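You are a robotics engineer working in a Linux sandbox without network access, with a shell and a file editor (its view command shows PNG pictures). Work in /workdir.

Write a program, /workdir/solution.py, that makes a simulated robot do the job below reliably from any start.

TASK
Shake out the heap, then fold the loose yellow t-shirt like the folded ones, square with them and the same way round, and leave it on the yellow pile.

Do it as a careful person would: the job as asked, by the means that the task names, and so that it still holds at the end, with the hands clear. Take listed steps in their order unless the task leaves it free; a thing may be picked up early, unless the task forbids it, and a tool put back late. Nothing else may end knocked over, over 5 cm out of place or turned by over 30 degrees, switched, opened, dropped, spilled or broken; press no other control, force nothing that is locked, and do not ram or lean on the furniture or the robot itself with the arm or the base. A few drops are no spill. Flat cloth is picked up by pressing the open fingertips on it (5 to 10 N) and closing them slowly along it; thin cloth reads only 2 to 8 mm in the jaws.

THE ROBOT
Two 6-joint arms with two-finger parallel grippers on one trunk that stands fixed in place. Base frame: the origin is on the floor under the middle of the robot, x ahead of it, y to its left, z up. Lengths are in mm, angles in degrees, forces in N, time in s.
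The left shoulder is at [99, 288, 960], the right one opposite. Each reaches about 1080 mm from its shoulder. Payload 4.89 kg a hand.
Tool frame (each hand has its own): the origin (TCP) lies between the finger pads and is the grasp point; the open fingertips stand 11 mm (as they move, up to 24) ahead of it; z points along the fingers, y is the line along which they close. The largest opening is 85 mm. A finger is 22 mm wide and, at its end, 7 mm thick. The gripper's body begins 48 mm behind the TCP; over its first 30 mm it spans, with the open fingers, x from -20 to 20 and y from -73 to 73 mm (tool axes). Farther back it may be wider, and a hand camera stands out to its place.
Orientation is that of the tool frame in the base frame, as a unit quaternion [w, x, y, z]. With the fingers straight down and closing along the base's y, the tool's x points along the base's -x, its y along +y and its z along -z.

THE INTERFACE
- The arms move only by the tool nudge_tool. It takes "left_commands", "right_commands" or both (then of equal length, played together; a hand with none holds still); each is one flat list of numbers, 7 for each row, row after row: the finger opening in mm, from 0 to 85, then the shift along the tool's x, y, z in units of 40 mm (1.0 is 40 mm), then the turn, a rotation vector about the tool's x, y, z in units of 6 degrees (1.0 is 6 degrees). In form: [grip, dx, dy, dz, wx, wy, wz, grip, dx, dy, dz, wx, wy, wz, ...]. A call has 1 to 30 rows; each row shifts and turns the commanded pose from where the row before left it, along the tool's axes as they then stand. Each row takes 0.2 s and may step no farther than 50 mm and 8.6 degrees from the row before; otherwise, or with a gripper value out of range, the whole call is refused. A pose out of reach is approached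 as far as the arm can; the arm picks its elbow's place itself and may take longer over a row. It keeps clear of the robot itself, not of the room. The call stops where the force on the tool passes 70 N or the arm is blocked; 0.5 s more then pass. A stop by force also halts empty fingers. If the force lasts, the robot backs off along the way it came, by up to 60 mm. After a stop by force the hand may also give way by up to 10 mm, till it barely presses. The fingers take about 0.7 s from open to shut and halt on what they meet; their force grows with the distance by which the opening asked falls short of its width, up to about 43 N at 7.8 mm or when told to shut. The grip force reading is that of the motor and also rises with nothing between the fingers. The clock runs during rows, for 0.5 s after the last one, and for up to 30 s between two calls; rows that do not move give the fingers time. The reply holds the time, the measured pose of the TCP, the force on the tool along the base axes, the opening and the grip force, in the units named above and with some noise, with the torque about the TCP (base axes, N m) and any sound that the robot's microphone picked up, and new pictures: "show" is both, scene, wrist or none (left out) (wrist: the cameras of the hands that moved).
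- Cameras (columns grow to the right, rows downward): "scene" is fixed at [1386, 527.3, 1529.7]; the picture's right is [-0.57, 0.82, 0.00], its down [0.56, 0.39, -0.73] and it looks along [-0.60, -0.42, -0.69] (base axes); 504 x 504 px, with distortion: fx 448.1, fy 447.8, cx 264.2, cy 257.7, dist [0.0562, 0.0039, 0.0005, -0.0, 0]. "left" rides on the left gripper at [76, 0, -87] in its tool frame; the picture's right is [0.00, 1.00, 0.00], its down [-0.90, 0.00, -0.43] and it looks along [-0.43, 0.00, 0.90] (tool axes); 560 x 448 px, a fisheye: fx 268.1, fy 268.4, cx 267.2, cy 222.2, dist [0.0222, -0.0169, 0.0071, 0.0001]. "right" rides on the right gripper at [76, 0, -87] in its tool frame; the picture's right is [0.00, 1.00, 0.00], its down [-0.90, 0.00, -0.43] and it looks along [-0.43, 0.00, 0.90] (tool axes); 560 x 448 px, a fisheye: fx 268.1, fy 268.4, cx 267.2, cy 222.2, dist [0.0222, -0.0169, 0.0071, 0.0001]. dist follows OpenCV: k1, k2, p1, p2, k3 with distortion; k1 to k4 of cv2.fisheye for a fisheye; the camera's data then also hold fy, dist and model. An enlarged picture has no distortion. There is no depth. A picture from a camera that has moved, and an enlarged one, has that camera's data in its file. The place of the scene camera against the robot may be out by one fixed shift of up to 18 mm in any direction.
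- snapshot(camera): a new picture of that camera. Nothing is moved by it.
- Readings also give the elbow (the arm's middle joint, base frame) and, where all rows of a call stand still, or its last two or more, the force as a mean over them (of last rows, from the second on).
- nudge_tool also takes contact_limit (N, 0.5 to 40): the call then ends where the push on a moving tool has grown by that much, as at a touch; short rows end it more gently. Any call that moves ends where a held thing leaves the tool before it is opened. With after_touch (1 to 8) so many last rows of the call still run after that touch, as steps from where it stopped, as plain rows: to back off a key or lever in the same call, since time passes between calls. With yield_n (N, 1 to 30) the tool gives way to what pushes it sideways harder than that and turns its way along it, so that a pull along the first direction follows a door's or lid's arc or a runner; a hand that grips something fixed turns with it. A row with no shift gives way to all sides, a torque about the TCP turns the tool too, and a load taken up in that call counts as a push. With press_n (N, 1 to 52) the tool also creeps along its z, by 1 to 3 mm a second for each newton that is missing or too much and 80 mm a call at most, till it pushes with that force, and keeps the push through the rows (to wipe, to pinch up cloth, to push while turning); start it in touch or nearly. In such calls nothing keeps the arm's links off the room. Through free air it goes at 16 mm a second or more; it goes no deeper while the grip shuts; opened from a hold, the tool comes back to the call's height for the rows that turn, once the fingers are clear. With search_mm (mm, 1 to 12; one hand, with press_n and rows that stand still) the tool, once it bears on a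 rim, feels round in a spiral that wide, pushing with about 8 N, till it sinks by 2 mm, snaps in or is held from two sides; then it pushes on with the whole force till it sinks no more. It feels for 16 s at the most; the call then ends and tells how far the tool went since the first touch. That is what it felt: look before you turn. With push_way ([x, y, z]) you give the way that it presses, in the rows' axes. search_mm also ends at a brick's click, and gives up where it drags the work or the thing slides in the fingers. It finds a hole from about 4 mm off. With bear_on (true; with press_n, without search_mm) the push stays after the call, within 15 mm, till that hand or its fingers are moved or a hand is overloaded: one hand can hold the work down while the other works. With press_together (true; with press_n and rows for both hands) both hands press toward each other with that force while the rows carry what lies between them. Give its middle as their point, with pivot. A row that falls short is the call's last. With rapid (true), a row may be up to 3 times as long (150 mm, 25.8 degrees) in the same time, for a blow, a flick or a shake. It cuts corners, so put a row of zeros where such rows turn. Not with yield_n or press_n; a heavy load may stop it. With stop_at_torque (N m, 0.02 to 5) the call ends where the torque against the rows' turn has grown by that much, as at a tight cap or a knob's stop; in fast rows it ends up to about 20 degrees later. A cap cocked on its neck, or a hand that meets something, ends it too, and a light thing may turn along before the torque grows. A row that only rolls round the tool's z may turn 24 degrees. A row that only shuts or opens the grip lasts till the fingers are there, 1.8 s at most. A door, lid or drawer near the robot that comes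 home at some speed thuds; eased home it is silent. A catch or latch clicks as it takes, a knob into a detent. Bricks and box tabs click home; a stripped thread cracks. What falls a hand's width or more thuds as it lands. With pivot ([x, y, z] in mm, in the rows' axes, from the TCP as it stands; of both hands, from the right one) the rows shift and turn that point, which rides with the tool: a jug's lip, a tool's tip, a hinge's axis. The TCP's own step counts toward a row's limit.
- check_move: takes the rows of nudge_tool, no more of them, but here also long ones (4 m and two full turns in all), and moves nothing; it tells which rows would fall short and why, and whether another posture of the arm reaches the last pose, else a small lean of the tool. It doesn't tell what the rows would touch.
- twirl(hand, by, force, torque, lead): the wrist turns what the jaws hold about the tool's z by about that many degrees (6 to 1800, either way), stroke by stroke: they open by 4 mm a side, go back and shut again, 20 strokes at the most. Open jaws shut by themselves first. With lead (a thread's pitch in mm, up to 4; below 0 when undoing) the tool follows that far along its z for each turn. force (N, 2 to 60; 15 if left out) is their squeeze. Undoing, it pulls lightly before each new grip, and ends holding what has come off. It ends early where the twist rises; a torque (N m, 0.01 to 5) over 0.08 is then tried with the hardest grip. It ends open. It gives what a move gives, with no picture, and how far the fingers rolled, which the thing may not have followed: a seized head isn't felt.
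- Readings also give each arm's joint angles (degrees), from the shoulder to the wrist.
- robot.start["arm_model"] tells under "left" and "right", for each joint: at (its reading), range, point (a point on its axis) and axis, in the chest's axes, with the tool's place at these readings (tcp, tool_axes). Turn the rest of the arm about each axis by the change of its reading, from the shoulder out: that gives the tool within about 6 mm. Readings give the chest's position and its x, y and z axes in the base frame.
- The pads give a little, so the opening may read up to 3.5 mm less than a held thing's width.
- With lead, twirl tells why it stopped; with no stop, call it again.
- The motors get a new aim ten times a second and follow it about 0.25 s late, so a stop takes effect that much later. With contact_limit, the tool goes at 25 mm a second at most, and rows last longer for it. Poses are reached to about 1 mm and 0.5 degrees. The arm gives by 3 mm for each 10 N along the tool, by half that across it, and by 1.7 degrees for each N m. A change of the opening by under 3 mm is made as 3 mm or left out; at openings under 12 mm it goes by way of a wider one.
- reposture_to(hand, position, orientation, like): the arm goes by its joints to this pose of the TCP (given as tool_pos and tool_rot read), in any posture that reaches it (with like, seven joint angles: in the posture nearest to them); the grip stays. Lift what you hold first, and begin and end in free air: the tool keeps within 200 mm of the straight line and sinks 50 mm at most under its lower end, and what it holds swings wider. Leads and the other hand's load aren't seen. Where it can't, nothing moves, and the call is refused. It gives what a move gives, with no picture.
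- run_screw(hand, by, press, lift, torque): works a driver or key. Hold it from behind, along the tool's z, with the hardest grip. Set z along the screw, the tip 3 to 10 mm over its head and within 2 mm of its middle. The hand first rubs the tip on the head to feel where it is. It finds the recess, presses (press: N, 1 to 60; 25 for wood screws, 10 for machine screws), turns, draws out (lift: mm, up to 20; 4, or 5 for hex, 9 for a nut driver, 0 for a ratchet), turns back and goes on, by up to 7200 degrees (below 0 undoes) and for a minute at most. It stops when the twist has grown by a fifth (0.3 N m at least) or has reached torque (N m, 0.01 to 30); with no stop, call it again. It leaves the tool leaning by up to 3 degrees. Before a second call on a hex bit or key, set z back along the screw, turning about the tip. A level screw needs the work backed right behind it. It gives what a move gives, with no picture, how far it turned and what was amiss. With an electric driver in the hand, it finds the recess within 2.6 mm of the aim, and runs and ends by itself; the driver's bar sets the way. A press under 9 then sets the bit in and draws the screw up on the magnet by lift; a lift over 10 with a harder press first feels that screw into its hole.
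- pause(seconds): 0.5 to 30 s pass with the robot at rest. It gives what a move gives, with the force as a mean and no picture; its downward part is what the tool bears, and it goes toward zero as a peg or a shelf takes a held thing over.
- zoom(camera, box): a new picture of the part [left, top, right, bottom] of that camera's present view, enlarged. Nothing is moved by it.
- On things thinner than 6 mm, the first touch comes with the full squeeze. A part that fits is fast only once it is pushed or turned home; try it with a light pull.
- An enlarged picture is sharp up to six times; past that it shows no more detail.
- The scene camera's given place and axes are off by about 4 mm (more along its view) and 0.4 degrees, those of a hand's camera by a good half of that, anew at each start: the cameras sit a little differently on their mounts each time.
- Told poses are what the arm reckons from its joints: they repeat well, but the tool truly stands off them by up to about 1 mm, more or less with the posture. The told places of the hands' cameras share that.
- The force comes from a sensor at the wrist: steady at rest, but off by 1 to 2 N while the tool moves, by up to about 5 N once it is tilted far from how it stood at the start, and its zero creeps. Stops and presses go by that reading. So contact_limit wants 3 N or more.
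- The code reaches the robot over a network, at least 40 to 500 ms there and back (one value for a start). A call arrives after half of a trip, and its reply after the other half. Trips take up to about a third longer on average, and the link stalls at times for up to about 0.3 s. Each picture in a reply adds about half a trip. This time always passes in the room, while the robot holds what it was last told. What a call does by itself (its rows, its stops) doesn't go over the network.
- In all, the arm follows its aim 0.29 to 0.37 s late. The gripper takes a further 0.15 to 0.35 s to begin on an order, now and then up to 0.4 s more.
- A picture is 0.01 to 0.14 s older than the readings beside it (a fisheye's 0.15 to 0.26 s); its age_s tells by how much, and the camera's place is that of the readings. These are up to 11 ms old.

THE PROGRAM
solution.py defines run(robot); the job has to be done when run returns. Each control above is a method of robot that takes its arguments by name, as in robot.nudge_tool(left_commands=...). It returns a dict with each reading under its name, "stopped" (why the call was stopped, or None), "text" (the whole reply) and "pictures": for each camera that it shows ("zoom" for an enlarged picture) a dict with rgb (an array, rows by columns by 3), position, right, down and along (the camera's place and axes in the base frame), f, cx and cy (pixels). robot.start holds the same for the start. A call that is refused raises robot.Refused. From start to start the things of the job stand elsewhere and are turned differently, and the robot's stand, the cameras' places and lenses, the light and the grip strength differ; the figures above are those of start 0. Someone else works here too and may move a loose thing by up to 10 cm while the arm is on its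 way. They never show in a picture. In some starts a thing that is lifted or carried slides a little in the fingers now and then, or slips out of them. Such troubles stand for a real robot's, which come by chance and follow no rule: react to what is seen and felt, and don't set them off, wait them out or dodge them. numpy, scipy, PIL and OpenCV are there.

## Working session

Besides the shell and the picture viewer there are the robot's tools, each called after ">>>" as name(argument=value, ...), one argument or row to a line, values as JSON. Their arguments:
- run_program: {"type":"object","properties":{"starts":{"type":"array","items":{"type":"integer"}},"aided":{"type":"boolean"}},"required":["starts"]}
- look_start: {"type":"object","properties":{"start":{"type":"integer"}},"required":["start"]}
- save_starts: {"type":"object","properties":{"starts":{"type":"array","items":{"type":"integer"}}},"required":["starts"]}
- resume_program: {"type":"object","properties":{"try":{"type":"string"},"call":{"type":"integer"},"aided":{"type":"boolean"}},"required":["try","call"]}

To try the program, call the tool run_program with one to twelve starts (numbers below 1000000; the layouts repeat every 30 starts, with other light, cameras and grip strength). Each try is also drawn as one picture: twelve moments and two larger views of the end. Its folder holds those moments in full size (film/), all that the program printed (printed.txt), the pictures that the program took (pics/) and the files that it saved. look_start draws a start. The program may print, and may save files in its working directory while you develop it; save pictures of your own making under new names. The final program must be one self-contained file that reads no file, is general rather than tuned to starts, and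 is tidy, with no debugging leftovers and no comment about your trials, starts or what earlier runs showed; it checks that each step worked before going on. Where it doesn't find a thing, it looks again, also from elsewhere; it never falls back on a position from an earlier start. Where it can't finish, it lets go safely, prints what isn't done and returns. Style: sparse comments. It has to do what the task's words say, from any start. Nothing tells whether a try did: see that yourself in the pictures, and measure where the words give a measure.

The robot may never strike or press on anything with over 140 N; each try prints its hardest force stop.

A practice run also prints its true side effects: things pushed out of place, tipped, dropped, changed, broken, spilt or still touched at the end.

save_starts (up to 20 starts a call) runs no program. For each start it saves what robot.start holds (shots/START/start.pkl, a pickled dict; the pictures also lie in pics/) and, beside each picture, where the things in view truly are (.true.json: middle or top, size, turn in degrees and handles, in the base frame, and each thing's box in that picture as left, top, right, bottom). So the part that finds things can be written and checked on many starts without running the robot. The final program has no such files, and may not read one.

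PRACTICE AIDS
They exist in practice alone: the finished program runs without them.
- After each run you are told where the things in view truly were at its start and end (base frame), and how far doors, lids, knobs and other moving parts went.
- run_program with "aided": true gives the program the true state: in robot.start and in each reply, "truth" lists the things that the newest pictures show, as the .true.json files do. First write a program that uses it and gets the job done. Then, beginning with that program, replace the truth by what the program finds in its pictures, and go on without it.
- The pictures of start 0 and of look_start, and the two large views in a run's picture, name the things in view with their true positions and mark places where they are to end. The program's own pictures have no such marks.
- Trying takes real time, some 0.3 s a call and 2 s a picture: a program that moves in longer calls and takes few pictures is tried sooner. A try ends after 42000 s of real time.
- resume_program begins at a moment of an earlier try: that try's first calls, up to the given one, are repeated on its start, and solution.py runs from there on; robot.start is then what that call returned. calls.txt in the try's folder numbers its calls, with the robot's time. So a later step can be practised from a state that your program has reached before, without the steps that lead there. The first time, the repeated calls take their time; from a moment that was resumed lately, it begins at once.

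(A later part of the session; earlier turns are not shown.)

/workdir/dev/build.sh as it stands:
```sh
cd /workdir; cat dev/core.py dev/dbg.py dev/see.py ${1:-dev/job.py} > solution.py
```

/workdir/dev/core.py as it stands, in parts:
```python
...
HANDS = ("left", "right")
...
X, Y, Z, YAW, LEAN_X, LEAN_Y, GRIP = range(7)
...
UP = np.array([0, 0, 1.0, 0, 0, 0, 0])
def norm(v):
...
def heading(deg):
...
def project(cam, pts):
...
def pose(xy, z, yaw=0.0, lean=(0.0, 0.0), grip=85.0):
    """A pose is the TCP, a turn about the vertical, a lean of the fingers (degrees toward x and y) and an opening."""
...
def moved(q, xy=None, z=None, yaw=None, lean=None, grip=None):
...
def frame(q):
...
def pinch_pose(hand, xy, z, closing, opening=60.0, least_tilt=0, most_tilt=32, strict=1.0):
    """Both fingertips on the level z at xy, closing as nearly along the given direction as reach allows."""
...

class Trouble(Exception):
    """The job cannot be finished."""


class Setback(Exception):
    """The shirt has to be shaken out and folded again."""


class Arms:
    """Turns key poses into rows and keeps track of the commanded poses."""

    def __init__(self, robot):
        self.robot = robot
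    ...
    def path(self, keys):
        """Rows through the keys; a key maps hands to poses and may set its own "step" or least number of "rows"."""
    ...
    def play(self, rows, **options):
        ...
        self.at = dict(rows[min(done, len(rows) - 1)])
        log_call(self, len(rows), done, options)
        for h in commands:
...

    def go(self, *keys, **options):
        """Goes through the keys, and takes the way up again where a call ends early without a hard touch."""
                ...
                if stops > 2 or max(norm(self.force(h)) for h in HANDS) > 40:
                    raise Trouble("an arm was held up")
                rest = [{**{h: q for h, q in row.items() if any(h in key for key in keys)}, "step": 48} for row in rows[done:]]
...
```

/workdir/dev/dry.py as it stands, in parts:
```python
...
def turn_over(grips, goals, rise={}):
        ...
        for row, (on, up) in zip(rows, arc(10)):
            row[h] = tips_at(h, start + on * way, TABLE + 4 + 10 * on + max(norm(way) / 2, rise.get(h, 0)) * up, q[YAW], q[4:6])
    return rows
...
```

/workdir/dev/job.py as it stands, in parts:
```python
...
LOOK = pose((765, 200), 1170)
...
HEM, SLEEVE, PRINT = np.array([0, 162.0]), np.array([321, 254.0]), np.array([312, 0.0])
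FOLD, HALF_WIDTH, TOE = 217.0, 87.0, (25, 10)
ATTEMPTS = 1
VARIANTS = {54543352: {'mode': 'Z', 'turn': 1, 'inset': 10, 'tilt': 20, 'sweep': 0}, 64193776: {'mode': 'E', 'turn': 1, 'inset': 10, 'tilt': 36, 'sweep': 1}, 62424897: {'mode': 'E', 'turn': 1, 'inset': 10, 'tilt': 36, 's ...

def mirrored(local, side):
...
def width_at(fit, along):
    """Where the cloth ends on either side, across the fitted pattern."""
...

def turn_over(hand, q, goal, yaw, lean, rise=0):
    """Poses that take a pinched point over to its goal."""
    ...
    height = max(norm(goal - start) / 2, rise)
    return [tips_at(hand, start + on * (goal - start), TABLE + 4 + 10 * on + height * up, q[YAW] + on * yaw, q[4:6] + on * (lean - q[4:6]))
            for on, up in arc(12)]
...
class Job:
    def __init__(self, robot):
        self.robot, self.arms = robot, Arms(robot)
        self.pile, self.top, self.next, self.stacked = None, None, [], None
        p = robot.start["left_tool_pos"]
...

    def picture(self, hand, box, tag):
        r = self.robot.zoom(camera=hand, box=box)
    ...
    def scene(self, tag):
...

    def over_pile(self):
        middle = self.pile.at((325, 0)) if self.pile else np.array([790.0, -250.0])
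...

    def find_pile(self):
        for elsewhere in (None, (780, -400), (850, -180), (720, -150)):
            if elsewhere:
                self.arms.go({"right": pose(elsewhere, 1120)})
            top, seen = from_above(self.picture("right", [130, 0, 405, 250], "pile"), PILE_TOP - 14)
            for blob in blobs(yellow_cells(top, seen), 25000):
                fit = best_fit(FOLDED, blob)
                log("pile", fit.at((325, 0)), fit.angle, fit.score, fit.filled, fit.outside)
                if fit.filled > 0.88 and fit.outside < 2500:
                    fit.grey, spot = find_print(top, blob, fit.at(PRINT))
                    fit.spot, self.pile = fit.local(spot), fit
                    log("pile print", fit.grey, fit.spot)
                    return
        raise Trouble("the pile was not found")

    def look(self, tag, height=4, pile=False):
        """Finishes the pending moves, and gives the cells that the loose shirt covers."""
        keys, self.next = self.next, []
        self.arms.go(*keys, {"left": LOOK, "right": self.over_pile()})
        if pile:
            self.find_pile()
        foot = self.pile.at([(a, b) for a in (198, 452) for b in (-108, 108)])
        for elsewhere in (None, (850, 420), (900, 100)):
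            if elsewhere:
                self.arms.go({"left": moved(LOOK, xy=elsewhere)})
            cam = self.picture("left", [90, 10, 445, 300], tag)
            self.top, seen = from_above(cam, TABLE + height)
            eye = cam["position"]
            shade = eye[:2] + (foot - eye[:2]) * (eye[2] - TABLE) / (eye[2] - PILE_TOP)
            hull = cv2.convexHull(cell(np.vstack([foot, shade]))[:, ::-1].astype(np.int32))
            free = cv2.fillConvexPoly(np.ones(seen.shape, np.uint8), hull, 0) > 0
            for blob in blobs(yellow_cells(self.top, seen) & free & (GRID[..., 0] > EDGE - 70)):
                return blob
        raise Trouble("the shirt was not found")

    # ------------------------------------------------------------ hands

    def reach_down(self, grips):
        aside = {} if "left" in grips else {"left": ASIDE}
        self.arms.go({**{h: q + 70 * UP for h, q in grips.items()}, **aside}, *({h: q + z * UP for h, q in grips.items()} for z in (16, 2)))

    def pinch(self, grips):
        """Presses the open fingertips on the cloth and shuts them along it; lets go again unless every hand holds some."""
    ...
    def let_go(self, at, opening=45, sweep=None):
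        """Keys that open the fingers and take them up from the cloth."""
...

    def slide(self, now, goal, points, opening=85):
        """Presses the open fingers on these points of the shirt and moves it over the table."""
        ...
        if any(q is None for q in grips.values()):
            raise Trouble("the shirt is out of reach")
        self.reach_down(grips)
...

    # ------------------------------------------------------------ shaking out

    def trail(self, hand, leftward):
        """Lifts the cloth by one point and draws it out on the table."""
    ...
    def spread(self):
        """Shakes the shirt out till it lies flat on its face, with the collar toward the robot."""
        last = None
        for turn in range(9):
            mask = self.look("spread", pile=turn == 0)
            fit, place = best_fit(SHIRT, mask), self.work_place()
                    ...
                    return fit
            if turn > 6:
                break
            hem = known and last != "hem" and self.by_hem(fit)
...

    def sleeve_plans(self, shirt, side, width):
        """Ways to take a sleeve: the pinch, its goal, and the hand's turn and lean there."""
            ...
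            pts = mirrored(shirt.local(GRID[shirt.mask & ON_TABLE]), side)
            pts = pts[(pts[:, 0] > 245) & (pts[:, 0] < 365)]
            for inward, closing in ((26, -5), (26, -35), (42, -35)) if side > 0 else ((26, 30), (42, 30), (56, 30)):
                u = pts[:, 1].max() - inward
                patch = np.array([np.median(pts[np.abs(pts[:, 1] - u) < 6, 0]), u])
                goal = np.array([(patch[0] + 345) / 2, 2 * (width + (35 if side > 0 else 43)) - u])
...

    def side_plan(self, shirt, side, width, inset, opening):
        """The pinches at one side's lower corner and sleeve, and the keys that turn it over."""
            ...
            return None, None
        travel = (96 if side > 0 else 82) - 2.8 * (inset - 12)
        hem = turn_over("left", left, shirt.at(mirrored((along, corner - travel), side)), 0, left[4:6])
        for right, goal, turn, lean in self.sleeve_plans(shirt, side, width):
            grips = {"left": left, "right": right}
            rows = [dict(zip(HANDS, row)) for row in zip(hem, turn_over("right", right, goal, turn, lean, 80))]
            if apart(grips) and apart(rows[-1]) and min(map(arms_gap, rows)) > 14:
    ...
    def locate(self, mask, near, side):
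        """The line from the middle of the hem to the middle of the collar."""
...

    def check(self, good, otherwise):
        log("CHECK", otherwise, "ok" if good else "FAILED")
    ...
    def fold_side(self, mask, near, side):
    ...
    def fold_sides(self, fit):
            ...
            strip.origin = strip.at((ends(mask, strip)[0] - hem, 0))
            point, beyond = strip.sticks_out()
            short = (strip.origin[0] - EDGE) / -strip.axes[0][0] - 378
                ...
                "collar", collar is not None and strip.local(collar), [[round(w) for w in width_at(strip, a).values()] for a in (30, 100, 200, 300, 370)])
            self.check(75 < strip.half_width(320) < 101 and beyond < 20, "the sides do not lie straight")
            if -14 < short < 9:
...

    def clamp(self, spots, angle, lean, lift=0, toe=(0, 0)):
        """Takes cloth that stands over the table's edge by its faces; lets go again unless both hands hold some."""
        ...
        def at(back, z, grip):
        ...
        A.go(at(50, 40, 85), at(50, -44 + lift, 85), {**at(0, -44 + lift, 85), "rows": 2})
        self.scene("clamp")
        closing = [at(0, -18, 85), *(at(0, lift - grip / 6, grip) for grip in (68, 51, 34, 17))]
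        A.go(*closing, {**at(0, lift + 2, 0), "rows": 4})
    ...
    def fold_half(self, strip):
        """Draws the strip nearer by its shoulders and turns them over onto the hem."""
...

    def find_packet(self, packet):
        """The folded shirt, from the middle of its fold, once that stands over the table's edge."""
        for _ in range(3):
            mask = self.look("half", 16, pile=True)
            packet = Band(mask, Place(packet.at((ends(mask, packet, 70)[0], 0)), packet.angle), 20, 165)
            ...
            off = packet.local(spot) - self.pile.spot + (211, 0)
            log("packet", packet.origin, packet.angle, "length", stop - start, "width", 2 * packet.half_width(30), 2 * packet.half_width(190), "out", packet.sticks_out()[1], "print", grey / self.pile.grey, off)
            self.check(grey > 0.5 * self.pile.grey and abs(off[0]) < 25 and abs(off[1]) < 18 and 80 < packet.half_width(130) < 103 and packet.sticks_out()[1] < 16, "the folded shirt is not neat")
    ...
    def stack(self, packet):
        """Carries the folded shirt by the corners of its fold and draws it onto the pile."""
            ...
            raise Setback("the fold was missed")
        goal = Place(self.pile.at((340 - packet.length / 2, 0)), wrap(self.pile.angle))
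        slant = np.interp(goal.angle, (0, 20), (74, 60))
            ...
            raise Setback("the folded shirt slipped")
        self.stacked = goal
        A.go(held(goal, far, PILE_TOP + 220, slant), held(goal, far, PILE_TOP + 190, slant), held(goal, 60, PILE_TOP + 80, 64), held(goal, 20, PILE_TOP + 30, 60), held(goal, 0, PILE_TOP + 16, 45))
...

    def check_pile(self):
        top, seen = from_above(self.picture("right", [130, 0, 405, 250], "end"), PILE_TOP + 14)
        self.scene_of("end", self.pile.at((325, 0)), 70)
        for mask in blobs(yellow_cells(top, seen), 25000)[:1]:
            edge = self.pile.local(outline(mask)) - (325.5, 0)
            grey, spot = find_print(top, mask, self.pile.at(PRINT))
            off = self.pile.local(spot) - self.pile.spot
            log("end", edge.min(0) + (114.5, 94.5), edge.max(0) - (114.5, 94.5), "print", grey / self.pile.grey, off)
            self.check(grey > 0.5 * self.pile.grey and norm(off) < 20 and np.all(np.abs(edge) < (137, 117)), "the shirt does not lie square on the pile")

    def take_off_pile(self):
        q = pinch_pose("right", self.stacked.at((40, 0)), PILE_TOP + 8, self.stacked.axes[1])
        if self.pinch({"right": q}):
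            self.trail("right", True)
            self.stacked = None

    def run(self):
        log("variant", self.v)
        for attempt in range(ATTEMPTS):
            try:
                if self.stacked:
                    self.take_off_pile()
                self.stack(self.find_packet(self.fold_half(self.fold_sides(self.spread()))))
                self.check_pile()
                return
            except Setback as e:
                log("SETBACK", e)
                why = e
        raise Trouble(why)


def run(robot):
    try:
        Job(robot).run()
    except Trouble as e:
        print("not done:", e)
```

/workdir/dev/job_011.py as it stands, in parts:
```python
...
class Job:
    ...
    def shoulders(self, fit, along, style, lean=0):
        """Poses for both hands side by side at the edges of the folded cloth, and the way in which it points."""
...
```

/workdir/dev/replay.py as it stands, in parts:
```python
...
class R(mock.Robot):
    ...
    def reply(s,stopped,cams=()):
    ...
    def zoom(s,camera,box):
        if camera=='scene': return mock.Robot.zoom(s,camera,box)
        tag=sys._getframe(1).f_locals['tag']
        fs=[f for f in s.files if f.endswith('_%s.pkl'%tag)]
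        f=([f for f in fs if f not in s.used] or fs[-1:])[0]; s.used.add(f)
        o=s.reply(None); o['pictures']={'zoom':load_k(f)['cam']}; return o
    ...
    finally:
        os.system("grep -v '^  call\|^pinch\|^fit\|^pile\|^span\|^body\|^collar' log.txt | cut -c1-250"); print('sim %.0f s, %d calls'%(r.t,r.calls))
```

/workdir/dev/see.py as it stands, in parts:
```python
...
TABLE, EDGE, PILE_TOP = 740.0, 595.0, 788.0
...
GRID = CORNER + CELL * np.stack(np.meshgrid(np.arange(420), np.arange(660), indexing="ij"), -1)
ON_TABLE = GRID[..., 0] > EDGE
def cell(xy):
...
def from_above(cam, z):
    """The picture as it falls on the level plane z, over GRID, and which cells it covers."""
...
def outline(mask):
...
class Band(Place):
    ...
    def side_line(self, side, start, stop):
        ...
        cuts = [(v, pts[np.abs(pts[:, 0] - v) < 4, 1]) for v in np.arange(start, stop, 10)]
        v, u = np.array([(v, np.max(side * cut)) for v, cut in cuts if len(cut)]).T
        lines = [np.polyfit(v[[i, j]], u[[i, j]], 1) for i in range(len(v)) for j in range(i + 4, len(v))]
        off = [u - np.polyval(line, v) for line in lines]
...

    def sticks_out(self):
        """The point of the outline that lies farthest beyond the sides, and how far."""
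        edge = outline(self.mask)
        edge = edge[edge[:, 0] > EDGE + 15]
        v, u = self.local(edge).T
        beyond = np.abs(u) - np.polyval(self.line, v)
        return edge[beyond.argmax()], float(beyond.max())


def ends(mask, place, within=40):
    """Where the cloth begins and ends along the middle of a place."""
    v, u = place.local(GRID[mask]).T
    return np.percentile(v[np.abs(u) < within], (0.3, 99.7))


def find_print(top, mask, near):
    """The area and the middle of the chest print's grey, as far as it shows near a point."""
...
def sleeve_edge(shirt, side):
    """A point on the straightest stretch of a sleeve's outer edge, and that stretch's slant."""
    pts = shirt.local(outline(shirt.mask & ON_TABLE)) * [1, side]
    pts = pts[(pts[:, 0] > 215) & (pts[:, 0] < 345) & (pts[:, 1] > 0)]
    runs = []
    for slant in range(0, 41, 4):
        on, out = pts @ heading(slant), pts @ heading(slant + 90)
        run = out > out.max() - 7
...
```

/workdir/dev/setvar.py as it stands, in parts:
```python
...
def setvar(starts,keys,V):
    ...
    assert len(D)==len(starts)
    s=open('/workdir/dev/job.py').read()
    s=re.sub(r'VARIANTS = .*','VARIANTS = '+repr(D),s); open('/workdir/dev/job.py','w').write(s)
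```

```bash
cd /workdir; python - <<'E'
import re
def sub(s,old,new,n=1):
    assert s.count(old)>=1,old
    assert n!=1 or s.count(old)==1,old
    return s.replace(old,new)
c=open('dev/core.py').read()
c=sub(c,'''class Trouble(Exception):
    """The job cannot be finished."""


class Setback(Exception):
    """The shirt has to be shaken out and folded again."""
''','''class Setback(Exception):
    """A step did not work; the shirt has to be shaken out and folded again."""


def require(good, otherwise):
    if not good:
        raise Setback(otherwise)
''')
c=sub(c,'raise Trouble("an arm was held up")','raise Setback("an arm was held up")')
c=sub(c,'log_call(self, len(rows), done, options)','log(self, len(rows), done, options)')
open('dev/core.py','w').write(c)

v=open('dev/see.py').read()
v=sub(v,'''        v, u = np.array([(v, np.max(side * cut)) for v, cut in cuts if len(cut)]).T
''','''        reached = [(v, np.max(side * cut)) for v, cut in cuts if len(cut)]
        if len(reached) < 0.7 * len(cuts):
            raise Setback("the shirt does not lie as it was left")
        v, u = np.array(reached).T
''')
v=sub(v,'''    def sticks_out(self):
        """The point of the outline that lies farthest beyond the sides, and how far."""
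        edge = outline(self.mask)
        edge = edge[edge[:, 0] > EDGE + 15]
        v, u = self.local(edge).T
        beyond = np.abs(u) - np.polyval(self.line, v)
        return edge[beyond.argmax()], float(beyond.max())
''','''    def sticks_out(self):
        """How far the outline reaches beyond the sides."""
        edge = outline(self.mask)
        v, u = self.local(edge[edge[:, 0] > EDGE + 15]).T
        return float(np.max(np.abs(u) - np.polyval(self.line, v)))
''')
v=sub(v,'''    v, u = place.local(GRID[mask]).T
    return np.percentile(v[np.abs(u) < within], (0.3, 99.7))
''','''    v, u = place.local(GRID[mask]).T
    if not np.any(np.abs(u) < within):
        raise Setback("the shirt does not lie as it was left")
    return np.percentile(v[np.abs(u) < within], (0.3, 99.7))
''')
v=sub(v,'''    pts = shirt.local(outline(shirt.mask & ON_TABLE)) * [1, side]
    pts = pts[(pts[:, 0] > 215) & (pts[:, 0] < 345) & (pts[:, 1] > 0)]
''','''    pts = shirt.local(outline(shirt.mask & ON_TABLE)) * [1, side]
    pts = pts[(pts[:, 0] > 215) & (pts[:, 0] < 345) & (pts[:, 1] > 0)]
    if not len(pts):
        raise Setback("a sleeve was not found")
''')
open('dev/see.py','w').write(v)

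s=open('dev/job.py').read()
s=sub(s,'''FOLD, HALF_WIDTH, TOE = 217.0, 87.0, (25, 10)
ATTEMPTS = 1
''','''CUFF = np.array([322, 234.0])
FOLD, HALF_WIDTH, TOE = 214.0, 84.0, (25, 10)
SLEEVE_UP = 10
ATTEMPTS, TIME_LIMIT = 4, 620
''')
s=re.sub(r'VARIANTS = .*\n','',s)
s=re.sub(r'        p = robot.start\["left_tool_pos"\]\n.*\n','',s)
a=s.index('    def picture('); b=s.index('    def over_pile')
s=s[:a]+'''    def picture(self, hand):
        box = [90, 10, 445, 300] if hand == "left" else [130, 0, 405, 250]
        return self.robot.zoom(camera=hand, box=box)["pictures"]["zoom"]

'''+s[b:]
a=s.index('    def find_pile('); b=s.index('    # ------------------------------------------------------------ hands')
s=s[:a]+'''    def find_pile(self):
        for elsewhere in (None, (780, -400), (850, -180), (720, -150)):
            if elsewhere:
                self.arms.go({"right": pose(elsewhere, 1120)})
            top, seen = from_above(self.picture("right"), PILE_TOP - 14)
            yellow = yellow_cells(top, seen)
            for blob in blobs(yellow, 25000):
                fit = best_fit(FOLDED, blob)
                log("pile", fit.at((325, 0)), fit.angle, fit.score, fit.filled, fit.outside)
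                if fit.filled > 0.88 and fit.outside < 2500:
                    fit.grey, spot = find_print(top, blob, fit.at(PRINT))
                    fit.spot, self.pile = fit.local(spot), fit
                    log("pile print", fit.grey, fit.spot)
                    return
            # The loose shirt may touch the pile and hide its outline.
            if self.pile and yellow[self.pile.mask].mean() > 0.8:
                return
        raise Setback("the pile was not found")

    def look(self, height=4):
        """Finishes the pending moves, finds the pile, and gives the cells that the loose shirt covers."""
        keys, self.next = self.next, []
        self.arms.go(*keys, {"left": LOOK, "right": self.over_pile()})
        self.find_pile()
        foot = self.pile.at([(a, b) for a in (198, 452) for b in (-108, 108)])
        for elsewhere in (None, (850, 420), (900, 100)):
            if elsewhere:
                self.arms.go({"left": moved(LOOK, xy=elsewhere)})
            cam = self.picture("left")
            self.top, seen = from_above(cam, TABLE + height)
            eye = cam["position"]
            shade = eye[:2] + (foot - eye[:2]) * (eye[2] - TABLE) / (eye[2] - PILE_TOP)
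            hull = cv2.convexHull(cell(np.vstack([foot, shade]))[:, ::-1].astype(np.int32))
            free = cv2.fillConvexPoly(np.ones(seen.shape, np.uint8), hull, 0) > 0
            for blob in blobs(yellow_cells(self.top, seen) & free & (GRID[..., 0] > EDGE - 70)):
                if GRID[blob][:, 0].max() > EDGE + 40:
                    return blob
        raise Setback("the shirt was not found")

'''+s[b:]
a=s.index('    def slide('); b=s.index('    # ------------------------------------------------------------ shaking out')
s=s[:a]+'''    def drag(self, grips, shifts):
        """Presses the open fingers on the cloth and moves it over the table."""
        A = self.arms
        if any(q is None for q in grips.values()):
            raise Setback("the shirt is out of reach")
        self.reach_down(grips)
        end = {h: moved(A.at[h], xy=A.at[h][:2] + shifts[h]) for h in grips}
        A.go({**{h: A.at[h] + 0.1 * UP for h in grips}, "rows": 2}, {**end, "step": 12, "rows": 3}, press_n=4)
        self.next = [{h: A.at[h] + 70 * UP for h in grips}]

    def slide(self, now, goal, points, opening=85):
        log("slide", now.origin, now.angle, goal.origin, goal.angle)
        grips = {h: pinch_pose(h, now.at(p), TABLE + 1, now.axes[1], opening, 24 * (h == "right"), strict=0.3) for h, p in points.items()}
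        self.drag(grips, {h: goal.at(p) - now.at(p) for h, p in points.items()})

    def clear_hands(self):
        """Lets go of what is held and draws both hands back."""
        keys, self.next = self.next, []
        if not keys:
            wide = {h: moved(q, grip=max(q[GRIP], 45)) for h, q in self.arms.at.items()}
            back = {h: q - 70 * np.r_[frame(q)[:, 2], 0, 0, 0, 0] for h, q in wide.items()}
            keys = [{**wide, "rows": 3}, back]
        with suppress(Setback, self.robot.Refused):
            self.arms.go(*keys)

'''+s[b:]
s=sub(s,'raise Trouble("the shirt is out of reach")','raise Setback("the shirt is out of reach")')
s=sub(s,'''        for turn in range(9):
            mask = self.look("spread", pile=turn == 0)''','''        for turn in range(HOLDS + 1):
            mask = self.look()''')
s=sub(s,'''            if turn > 6:
                break''','''            if turn == HOLDS:
                break''')
s=sub(s,'ATTEMPTS, TIME_LIMIT = 4, 620','HOLDS, ATTEMPTS, TIME_LIMIT = 13, 4, 620')
a=s.index('    def sleeve_plans('); b=s.index('    def side_plan(')
s=s[:a]+'''    def smooth_sleeves(self, fit):
        """Draws both sleeves outward, which unrolls the shoulders."""
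        shirt = self.locate(fit.mask, fit, 1)
        grips, shifts = {}, {}
        for h, side in zip(HANDS, (-1, 1)):
            point, slant = sleeve_edge(shirt, side)
            point = point - 14 * heading(slant + 90)
            grips[h] = pinch_pose(h, shirt.at(mirrored(point, side)), TABLE, heading(shirt.angle + side * slant), 36)
            shifts[h] = mirrored(np.clip(CUFF - point, (-10, 0), (30, 62)), side) @ shirt.axes
            log("smooth", h, point, slant, shifts[h])
        self.drag(grips, shifts)
        return shirt

    def sleeve_plans(self, shirt, side, width):
        """Ways to take a sleeve: the pinch, its goal, and the hand's lean there."""
        pts = mirrored(shirt.local(GRID[shirt.mask & ON_TABLE]), side)
        pts = pts[(pts[:, 0] > 245) & (pts[:, 0] < 365) & (pts[:, 1] > 100)]
        if not len(pts):
            raise Setback("a sleeve was not found")
        for inward, closing in ((26, -5), (26, -35), (42, -35)) if side > 0 else ((26, 30), (42, 30), (56, 30)):
            u = pts[:, 1].max() - inward
            patch = np.array([np.median(pts[pts[:, 1] < pts[:, 1].min() + 4 if u < pts[:, 1].min() else np.abs(pts[:, 1] - u) < 6, 0]), u])
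            goal = np.array([(patch[0] + 325) / 2 + SLEEVE_UP, 2 * (width + (33 if side > 0 else 43)) - u])
            for tilt in (20, 28, 36):
                q = pinch_pose("right", shirt.at(mirrored(patch, side)), TABLE, heading(shirt.angle + side * closing), 42, tilt, 36)
                if q is not None:
                    log("try", patch, goal, tilt)
                    yield q, shirt.at(mirrored(goal, side)), q[4:6] if side < 0 else 28 * heading(50)

'''+s[b:]
s=sub(s,'''        pts = pts[(pts[:, 0] > 245) & (pts[:, 0] < 365) & (pts[:, 1] > 100)]
        if not len(pts):
            raise''','''        pts = pts[(pts[:, 0] > 245) & (pts[:, 0] < 365)]
        if not np.any(pts[:, 1] > 150):
            raise''')
s=sub(s,'np.median(pts[pts[:, 1] < pts[:, 1].min() + 4 if u < pts[:, 1].min() else np.abs(pts[:, 1] - u) < 6, 0])','np.median(pts[np.abs(pts[:, 1] - u) < 6, 0])')
s=sub(s,'def turn_over(hand, q, goal, yaw, lean, rise=0):','def turn_over(hand, q, goal, lean, rise=0):')
s=sub(s,'q[YAW] + on * yaw, q[4:6]','q[YAW], q[4:6]')
s=sub(s,'side)), 0, left[4:6])','side)), left[4:6])')
s=sub(s,'for right, goal, turn, lean in','for right, goal, lean in')
s=sub(s,'right, goal, turn, lean, 80)','right, goal, lean, 80)')
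s=sub(s,'(96 if side > 0 else 82)','(90 if side > 0 else 78)')
a=s.index('    def check(self'); b=s.index('    def clamp(')
s=s[:a]+'''    def fold_side(self, shirt, side):
        bite = (12, 42)
        for _ in range(3):
            shirt = self.locate(self.look(), shirt, side)
            width = HALF_WIDTH if side > 0 else np.clip(2 * HALF_WIDTH - width_at(shirt, 330)[1], HALF_WIDTH - 6, HALF_WIDTH + 6)
            grips, rows = self.side_plan(shirt, side, width, *bite)
            if grips is None:
                goal = Place((shirt.origin[0] - 40, shirt.origin[1] if side > 0 else 140), 179)
                self.slide(shirt, goal, {"left": (300, -100), "right": (300, 100)} if side > 0 else {"left": (50, 50), "right": (320, 50)}, 50)
            elif self.pinch(grips):
                self.next = [{h: self.arms.at[h] + 5 * UP for h in HANDS}, *rows, *self.let_go(rows[-1], 42)]
                return shirt
            else:
                bite = (24, 60)
        raise Setback("a side would not turn over")

    def place_strip(self, strip):
        """The shirt with both sides folded in, once its shoulders stand over the table's edge."""
        hem = ends(strip.mask, strip)[0]
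        for _ in range(4):
            mask = self.look(8)
            strip = Band(mask, strip, 40, 370)
            strip.origin = strip.at((ends(mask, strip)[0] - hem, 0))
            short = (strip.origin[0] - EDGE) / -strip.axes[0][0] - 378
            log("strip", strip.origin, strip.angle, strip.half_width(30), strip.half_width(370), "out", strip.sticks_out(), "short", short, "collar", (lambda c: c is not None and strip.local(c))(find_collar(mask, strip)), [[round(w) for w in width_at(strip, a).values()] for a in (30, 100, 200, 300, 370)])
            require(74 < strip.half_width(340) < 99 and strip.sticks_out() < 20 and abs(short) < 110, "the sides do not lie straight")
            if -14 < short < 9:
                return strip
            self.slide(strip, Place(strip.at((short + 8 * np.sign(short), 0)), strip.angle), {"left": (345 - 0.3 * short if short > 0 else 100, 0)})
        raise Setback("the shirt would not slide")

'''+s[b:]
s=sub(s,'        self.scene("clamp")\n','')
s=sub(s,'def find_packet','def place_packet')
s=sub(s,'self.look("half", 16, pile=True)','self.look(16)')
s=s.replace('sticks_out()[1]','sticks_out()').replace('self.check(','require(')
s=sub(s,'(340 - packet.length / 2, 0)','(336 - packet.length / 2, 0)')
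a=s.index('    def check_pile(')
s=s[:a]+'''    def check_pile(self):
        top, seen = from_above(self.picture("right"), PILE_TOP + 14)
        found = blobs(yellow_cells(top, seen), 25000)
        if not found:
            raise Setback("the pile was not found")
        edge = self.pile.local(outline(found[0])) - (325.5, 0)
        grey, spot = find_print(top, found[0], self.pile.at(PRINT))
        off = self.pile.local(spot) - self.pile.spot
        log("end", edge.min(0) + (114.5, 94.5), edge.max(0) - (114.5, 94.5), "print", grey / self.pile.grey, off)
        require(grey > 0.5 * self.pile.grey and norm(off) < 20 and np.all(np.abs(edge) < (137, 117)), "the shirt does not lie square on the pile")

    def take_off_pile(self):
        for spot in ((290, -40), (340, 30), (250, 0)):
            q = pinch_pose("right", self.pile.at(spot), PILE_TOP + 8, self.pile.axes[1])
            if q is not None and self.pinch({"right": q}):
                self.trail("right", True)
                self.stacked = False
                return

    def attempt(self):
        if self.stacked:
            self.take_off_pile()
        shirt = self.smooth_sleeves(self.spread())
        for side in (1, -1):
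            shirt = self.fold_side(shirt, side)
        self.stack(self.place_packet(self.fold_half(self.place_strip(shirt))))
        self.check_pile()


def run(robot):
    job = Job(robot)
    for _ in range(ATTEMPTS):
        try:
            job.attempt()
            return
        except (Setback, robot.Refused) as error:
            reason = error
            log("SETBACK", reason)
            job.clear_hands()
        if job.arms.state["time"] > TIME_LIMIT:
            break
    print("Not done: the shirt does not lie neatly folded on the pile, because", reason)
'''
s=sub(s,'self.stacked = goal','self.stacked = True')
s=sub(s,'self.pile, self.top, self.next, self.stacked = None, None, [], None','self.pile, self.top, self.next, self.stacked = None, None, [], False')
# pending moves are played before the next approach
s=sub(s,'''        self.arms.go({**{h: q + 70 * UP for h, q in grips.items()}, **aside}, *({h: q + z * UP for h, q in grips.items()} for z in (16, 2)))''',
'''        keys, self.next = self.next, []
        self.arms.go(*keys, {**{h: q + 70 * UP for h, q in grips.items()}, **aside}, *({h: q + z * UP for h, q in grips.items()} for z in (16, 2)))''')
open('dev/job.py','w').write(s)
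c=open('dev/core.py').read()
open('dev/core.py','w').write('from contextlib import suppress\n\n'+c)
E
cat > dev/tail.py <<'E'


import sys, time, pickle
_T = [time.time(), 0.0]
_N = [0]
_TAGS = {"find_pile": "pile", "spread": "spread", "fold_side": "side", "place_strip": "strip", "place_packet": "half", "check_pile": "end"}
_V = {}
_SEEN = {}


def log(*a):
    if isinstance(a[0], Arms):
        return log_call(*a)
    with open("log.txt", "a") as f:
        print(*[np.round(x, 1).tolist() if isinstance(x, np.ndarray) else round(float(x), 2) if isinstance(x, (float, np.floating)) else x for x in a], file=f)


def log_call(A, n, done, options):
    s = A.state
    log("  call n=%d/%d %s t=%.1f (+%.1f, real %.0f)" % (done, n, options or "", s["time"], s["time"] - _T[1], time.time() - _T[0]),
        *["%s %s e%.0f F%s g%.1f" % (h[0], np.round(s[h + "_tool_pos"]).astype(int).tolist(), norm(s[h + "_tool_pos"] - A.at[h][:3]), np.round(s[h + "_ft_force"]).astype(int).tolist(), s[h + "_finger_gap"]) for h in HANDS], s["stopped"] or "")
    extra = [l for l in s["text"].split("\n") if l and not l.startswith(("left_", "right_", "left joints allow", "right joints allow", "time", "chest", "pictures")) and l != s["stopped"]]
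    if extra:
        log("   ", extra)
    for t in s.get("truth") or []:
        if t["name"] == "yellow t-shirt":
            log("      T", np.array(t["own_corners"]).astype(int).tolist(), t["neck"], t["lies_open"], t["top_z"])
    _T[:] = time.time(), s["time"]


def keep(tag, reply, **more):
    _N[0] += 1
    truth = {t["name"]: t for t in reply.get("truth") or []}
    t = truth.get("yellow t-shirt")
    log("PIC", _N[0], tag, "t=%s" % reply.get("time"), t and (np.array(t["own_corners"]).astype(int).tolist(), t["neck"], t["lies_open"], t["top_z"]))
    pics = {k: dict(v, rgb=cv2.imencode(".png", v["rgb"])[1]) for k, v in reply["pictures"].items()}
    with open("k%02d_%s.pkl" % (_N[0], tag), "wb") as f:
        pickle.dump(dict(pictures=pics, truth=reply.get("truth"), **more), f)


def _tag():
    f = sys._getframe()
    while f.f_code.co_name not in _TAGS:
        f = f.f_back
    return _TAGS[f.f_code.co_name]


def _picture(self, hand):
    tag = _tag()
    r = self.robot.zoom(camera=hand, box=[90, 10, 445, 300] if hand == "left" else [130, 0, 405, 250])
    if tag != "pile" or self.pile is None or _V.get("piles"):
        keep(tag, r, at=self.arms.at)
    if tag == "end":
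        cam = self.robot.start["pictures"]["scene"]
        p = np.r_[self.pile.at((325, 0)), 790]
        half = 190 * cam["f"] / norm(p - cam["position"])
        c = np.clip(project(cam, p), half, 504 - half)
        keep("end_scene", self.robot.zoom(camera="scene", box=[int(v) for v in (*(c - half), *(c + half))]), at=self.arms.at)
    return r["pictures"]["zoom"]


Job.picture = _picture


def require(good, otherwise):
    _SEEN[otherwise] = _SEEN.get(otherwise, 0) + 1
    forced = _V.get("fail") and _V["fail"] in otherwise and _SEEN[otherwise] == 1
    log("CHECK", otherwise, "ok" if good else "FAILED", "forced" if forced else "")
    if forced or (not good and ATTEMPTS > 1):
        raise Setback(otherwise)


_run = run


def run(robot):
    p = robot.start["left_tool_pos"]
    _V.update(VARIANTS.get(int(round(p[0] * 10)) * 10000 + int(round(p[1] * 10)), {}))
    globals().update({k: v for k, v in _V.items() if k.isupper()})
    log("variant", _V)
    _run(robot)


VARIANTS = {}
E
echo 'cd /workdir; cat dev/core.py dev/see.py ${1:-dev/job.py} dev/tail.py > solution.py' > dev/build.sh
sed -i "s#/workdir/dev/job.py#/workdir/dev/tail.py#g" dev/setvar.py
cat > dev/var14.py <<'E'
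import sys; sys.path.insert(0,'/workdir/dev')
from setvar import setvar
starts=[1,2,4,3,5,6,7,8,10,14,15,18]
V=[(1,84,10,1),(1,84,-3,1),(1,82,10,1),(1,84,-3,1),(1,82,-3,1),(1,84,10,1),(1,82,10,1),(1,84,-3,1),(1,84,10,1),(1,82,-3,1),(1,86,-3,1),(1,84,3,1)]
setvar(starts,["ATTEMPTS","HALF_WIDTH","SLEEVE_UP","piles"],V)
E
python dev/var14.py; sh dev/build.sh
sed -i "s/tag=sys._getframe(1).f_locals\['tag'\]/tag=sys._getframe(1).f_locals['tag']/" dev/replay.py
python - <<'E'
s=open('/workdir/dev/replay.py').read()
s=s.replace("""        f=([f for f in fs if f not in s.used] or fs[-1:])[0]""","""        if tag=='side' and len(fs)==1: fs=[f for f in s.files if f.endswith('_spread.pkl')][-1:]*1+fs; fs[0]=fs[0].replace('/k','//k')
        f=([f for f in fs if f not in s.used] or fs[-1:])[0]""").replace('os.system("grep','os.system(r"grep')
open('/workdir/dev/replay.py','w').write(s)
E
for s in 1 6 3; do python dev/replay.py 018 $s 2>&1 | grep -v "below surface" | cut -c1-220; done
```

```text
variant {'ATTEMPTS': 1, 'HALF_WIDTH': 84, 'SLEEVE_UP': 10, 'piles': 1}
step trail
step ends
step hem
shirt [996.6, 140.5] 173.09 fit [986.2, 139.3] 172.65 671.64 hem -1.43 [[163, 164], [164, 166], [164, 161], [239, 218], [199, 170]]
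smooth left [323.6, 211.9] 32 [4.3, 21.7]
smooth right [313.8, 225.6] 32 [-9.2, -7.3]
shirt [997.0, 140.6] 173.07 fit [986.5, 139.1] 172.6 665.59 hem -1.07 [[163, 164], [164, 166], [164, 161], [239, 218], [199, 170]]
try [323.0, 226.8] [334.0, 7.2] 20
plan 44.29 [657.5, 165.3, 779.6, 78.1, 18.0, 21.4, 0.0]
shirt [993.7, 130.2] 171.72 fit [995.6, 129.6] 171.65 674.11 hem -5.23 [[91, 162], [92, 164], [93, 160], [91, 228], [92, 174]]
try [322.5, 219.4] [333.7, 22.6] 20
plan 18.9 [658.2, 189.9, 779.0, 51.7, 22.3, 28.3, 0.0]
strip [992.5, 145.9] 174.76 83.17 89.67 out 6.03 short 21.13 collar [418.4, -4.5] [[82, 88], [85, 86], [89, 85], [88, 89], [87, 93]]
CHECK the sides do not lie straight ok 
slide [992.5, 145.9] 174.76 [963.5, 148.6] 174.76
strip [974.3, 149.8] 174.92 82.54 88.01 out 6.1 short 2.79 collar False [[81, 84], [84, 84], [88, 85], [86, 88], [87, 94]]
CHECK the sides do not lie straight ok 
clamp 397.26 72.33
packet [557.7, 183.9] -2.5 length 210.65 width 171.33 182.6 out 1.24 print 1.13 [-15.2, 4.0]
CHECK the folded shirt is not neat ok 
deep 21.33 67.67
end [4.6, -0.5] [10.8, 13.7] print 0.99 [2.8, 8.0]
CHECK the shirt does not lie square on the pile ok 
sim 142 s, 39 calls
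variant {'ATTEMPTS': 1, 'HALF_WIDTH': 84, 'SLEEVE_UP': 10, 'piles': 1}
step trail
step ends
step sleeves
step hem
shirt [1006.8, 140.3] 178.66 fit [1000.4, 138.5] 177.06 642.07 hem 9.26 [[149, 159], [159, 163], [155, 157], [208, 193], [181, 139]]
smooth left [301.4, 173.5] 24 [-19.1, 60.9]
smooth right [314.3, 201.8] 32 [-8.4, -32.0]
shirt [1007.0, 140.5] 178.62 fit [1000.6, 138.7] 177.3 636.24 hem 9.44 [[149, 159], [159, 163], [156, 157], [208, 192], [182, 139]]
try [322.0, 202.7] [333.5, 31.3] 20
plan 40.88 [665.8, 108.9, 779.5, 83.6, 18.0, 21.4, 0.0]
shirt [1008.7, 123.1] 176.6 fit [1006.3, 122.5] 175.71 525.19 hem 5.81 [[73, 161], [76, 164], [79, 160], [83, 199], [86, 141]]
try [297.8, 182.3] [321.4, 73.3] 20
plan 59.89 [687.0, 207.4, 779.6, 56.6, 13.2, 20.0, 0.0]
strip [999.6, 153.4] 180.98 77.89 92.21 out 10.22 short 26.61 collar [412.0, 0.2] [[75, 81], [82, 80], [90, 84], [88, 98], [89, 95]]
CHECK the sides do not lie straight ok 
slide [999.6, 153.4] 180.98 [964.9, 152.8] 180.98
strip [979.8, 147.4] 179.93 75.53 90.49 out 9.78 short 6.77 collar False [[75, 77], [82, 80], [84, 84], [88, 88], [88, 94]]
CHECK the sides do not lie straight ok 
clamp 394.87 75.37
packet [560.0, 138.2] 3.65 length 210.84 width 176.24 185.44 out 2.83 print 0.98 [-7.9, -6.1]
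CHECK the folded shirt is not neat ok 
deep 17.59 70.12
end [5.3, -17.9] [8.6, 5.8] print 1.02 [4.1, 0.7]
CHECK the shirt does not lie square on the pile ok 
sim 166 s, 46 calls
variant {'ATTEMPTS': 1, 'HALF_WIDTH': 84, 'SLEEVE_UP': -3, 'piles': 1}
step trail
step ends
step hem
shirt [1003.3, 177.1] 179.05 fit [1007.2, 176.4] 178.68 574.92 hem -4.81 [[162, 162], [157, 159], [158, 160], [188, 194], [139, 123]]
smooth left [304.5, 178.3] 0 [-16.5, 56.0]
smooth right [313.1, 177.4] 12 [-9.9, -56.5]
shirt [1003.3, 177.1] 179.05 fit [1007.2, 176.4] 178.69 573.37 hem -4.79 [[162, 162], [157, 159], [158, 160], [188, 194], [139, 123]]
try [308.5, 172.6] [313.8, 61.4] 20
plan 32.46 [681.5, 112.5, 779.4, 84.1, 18.0, 21.4, 0.0]
shirt [1008.5, 161.1] 178.52 fit [1012.5, 159.6] 178.59 567.07 hem -4.08 [[92, 162], [98, 162], [96, 164], [97, 203], [101, 137]]
try [301.2, 180.8] [310.1, 61.2] 20
plan 61.77 [694.4, 221.0, 779.5, 58.5, 14.6, 23.9, 0.0]
strip [1013.4, 178.5] 185.45 91.3 74.57 out 5.63 short 42.26 collar [426.7, -34.4] [[86, 91], [90, 88], [83, 82], [77, 78], [80, 75]]
CHECK the sides do not lie straight ok 
slide [1013.4, 178.5] 185.45 [963.3, 173.7] 185.45
strip [970.7, 167.0] 184.27 90.58 77.95 out 1.97 short -1.25 collar False [[87, 90], [90, 86], [83, 84], [77, 78], [81, 76]]
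CHECK the sides do not lie straight ok 
clamp 392.0 70
packet [560.0, 134.8] 4.34 length 219.93 width 168.9 177.46 out 2.54 print 1.14 [-9.9, 28.0]
CHECK the folded shirt is not neat FAILED 
deep 17.05 66.45
end [1.5, -14.0] [10.7, -1.1] print 0.97 [1.0, 30.8]
CHECK the shirt does not lie square on the pile FAILED 
sim 146 s, 40 calls
```

```bash
cd /workdir; for a in "018 15" "018 4" "018 8" "018 5" "018 14" "017 4" "017 15" "017 6"; do echo "== $a"; python dev/replay.py $a 2>&1 | grep "^smooth\|^try\|^plan\|WARN\|Error\|SETB\|^slide" | grep -v "below surface" | cut -c1-150; done
```

```text
== 018 15
smooth left [325.7, 214.3] 36 [5.1, 19.4]
smooth right [308.6, 226.6] 36 [-13.9, -6.5]
try [317.3, 227.7] [318.1, 10.3] 20
plan 21.06 [676.8, 157.7, 779.5, 81.1, 18.0, 21.4, 0.0]
try [324.6, 226.4] [321.8, 27.5] 20
plan 31.25 [677.6, 182.6, 779.3, 55.9, 17.9, 26.5, 0.0]
slide [1004.5, 161.3] 178.61 [964.9, 162.2] 178.61
== 018 4
smooth left [320.4, 206.3] 28 [-0.3, 27.7]
smooth right [317.8, 224.8] 36 [-4.6, -9.0]
try [326.9, 229.6] [335.9, 0.4] 20
plan 14.34 [665.3, 162.7, 779.5, 82.7, 18.0, 21.4, 0.0]
try [325.1, 218.3] [335.0, 19.7] 20
plan 29.82 [669.0, 170.4, 779.5, 57.6, 15.0, 23.6, 0.0]
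slide [1011.9, 165.6] 181.59 [964.9, 164.3] 181.59
== 018 8
smooth left [313.0, 200.6] 32 [-7.3, 33.8]
smooth right [314.3, 222.4] 36 [-8.3, -11.2]
try [322.9, 225.7] [321.0, 8.3] 20
plan 20.84 [677.7, 156.2, 779.5, 82.2, 18.0, 21.4, 0.0]
try [319.0, 219.6] [319.0, 46.4] 20
plan 35.26 [687.6, 207.7, 779.0, 54.2, 21.0, 29.2, 0.0]
slide [1016.9, 160.9] 180.05 [965.0, 160.9] 180.05
== 018 5
smooth left [319.8, 198.5] 20 [-0.5, 35.5]
smooth right [321.9, 199.4] 24 [-1.8, -34.5]
try [324.0, 203.0] [321.5, 27.0] 20
plan 24.93 [675.9, 131.9, 779.5, 82.2, 18.0, 21.4, 0.0]
try [314.1, 229.0] [316.6, 33.0] 20
plan 31.23 [676.9, 164.4, 779.5, 59.1, 14.4, 24.0, 0.0]
slide [1004.9, 165.5] 187.13 [962.1, 160.1] 187.13
IndexError: list index out of range
== 018 14
smooth left [311.3, 218.2] 32 [-10.6, 15.8]
smooth right [301.8, 202.4] 36 [-20.4, -31.5]
try [309.4, 203.7] [314.2, 26.3] 20
plan 17.66 [687.5, 113.0, 779.4, 84.6, 18.0, 21.4, 0.0]
try [318.4, 229.9] [318.7, 32.1] 20
plan 40.31 [689.8, 153.9, 779.6, 60.2, 11.9, 20.8, 0.0]
slide [1020.0, 158.8] -172.12 [961.5, 150.7] -172.12
IndexError: list index out of range
== 017 4
smooth left [325.7, 218.9] 36 [4.3, 15.0]
smooth right [320.4, 227.0] 36 [-1.9, -6.9]
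try [327.7, 230.7] [336.4, -0.7] 20
try [327.7, 230.7] [336.4, -0.7] 28
plan 15.58 [665.4, 154.7, 779.5, 82.7, 18.0, 21.4, 0.0]
try [330.3, 216.5] [337.6, 21.5] 20
plan 23.15 [665.8, 172.8, 779.5, 55.7, 15.8, 23.1, 0.0]
slide [1008.2, 137.6] 178.09 [964.8, 139.1] 178.09
slide [958.8, 142.7] 178.95 [980.9, 142.3] 178.95
slide [958.5, 140.7] 178.22 [980.8, 140.0] 178.22
slide [958.5, 140.7] 178.23 [980.8, 140.0] 178.23
SETBACK the shirt would not slide
== 017 15
smooth left [326.2, 209.2] 32 [5.5, 24.6]
smooth right [312.5, 221.3] 36 [-10.2, -12.2]
try [324.9, 223.3] [321.9, 14.7] 20
plan 23.89 [675.1, 145.1, 779.5, 82.0, 18.0, 21.4, 0.0]
try [331.6, 222.0] [325.3, 26.3] 20
plan 24.93 [676.7, 177.0, 779.5, 55.5, 15.9, 23.1, 0.0]
slide [1006.1, 150.4] 177.77 [964.7, 152.0] 177.77
slide [610.0, 166.2] -0.43 [549.5, 166.7] -0.43
== 017 6
smooth left [301.8, 223.2] 32 [-20.3, 10.8]
smooth right [315.0, 145.9] 8 [-6.8, -62.0]
try [312.1, 147.7] [328.6, 86.3] 20
plan 29.77 [656.3, 45.2, 779.4, 85.2, 18.0, 21.4, 0.0]
try [329.0, 230.6] [337.0, 35.4] 20
plan 30.21 [668.8, 162.8, 779.6, 57.9, 12.8, 20.3, 0.0]
slide [1011.0, 136.2] 175.76 [964.0, 139.7] 175.76
slide [999.0, 128.0] 171.95 [961.4, 133.3] 171.95
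slide [562.4, 199.4] -17.14 [530.8, 209.1] -17.14
slide [552.8, 224.3] -25.18 [523.3, 238.1] -25.18
slide [558.4, 243.1] -32.15 [519.8, 267.4] -32.15
SETBACK the folded shirt would not slide
```

```bash
cd /workdir; sed -i 's/else 28 \* heading(50)/else min(tilt + 8, 36) * heading(50)/' dev/job.py; sh dev/build.sh; python dev/replay.py 017 4 2>&1 | grep "^try\|^plan\|WARN\|Error" | grep -v "below surface"; python dev/replay.py 018 7 18 2>&1 | grep "^var\|^plan\|WARN\|Error\|^sim" | grep -v "below surface"; cp dev/job.py dev/job_019.py
```

```text
try [327.7, 230.7] [336.4, -0.7] 20
try [327.7, 230.7] [336.4, -0.7] 28
plan 21.71 [663.6, 152.6, 779.0, 82.7, 23.1, 27.6, 0.0]
try [330.3, 216.5] [337.6, 21.5] 20
plan 23.15 [665.8, 172.8, 779.5, 55.7, 15.8, 23.1, 0.0]
variant {'ATTEMPTS': 1, 'HALF_WIDTH': 84, 'SLEEVE_UP': 3, 'piles': 1}
plan 30.07 [673.0, 122.7, 779.5, 83.7, 18.0, 21.4, 0.0]
plan 53.34 [682.6, 213.0, 779.6, 56.5, 13.2, 20.0, 0.0]
sim 171 s, 46 calls
```

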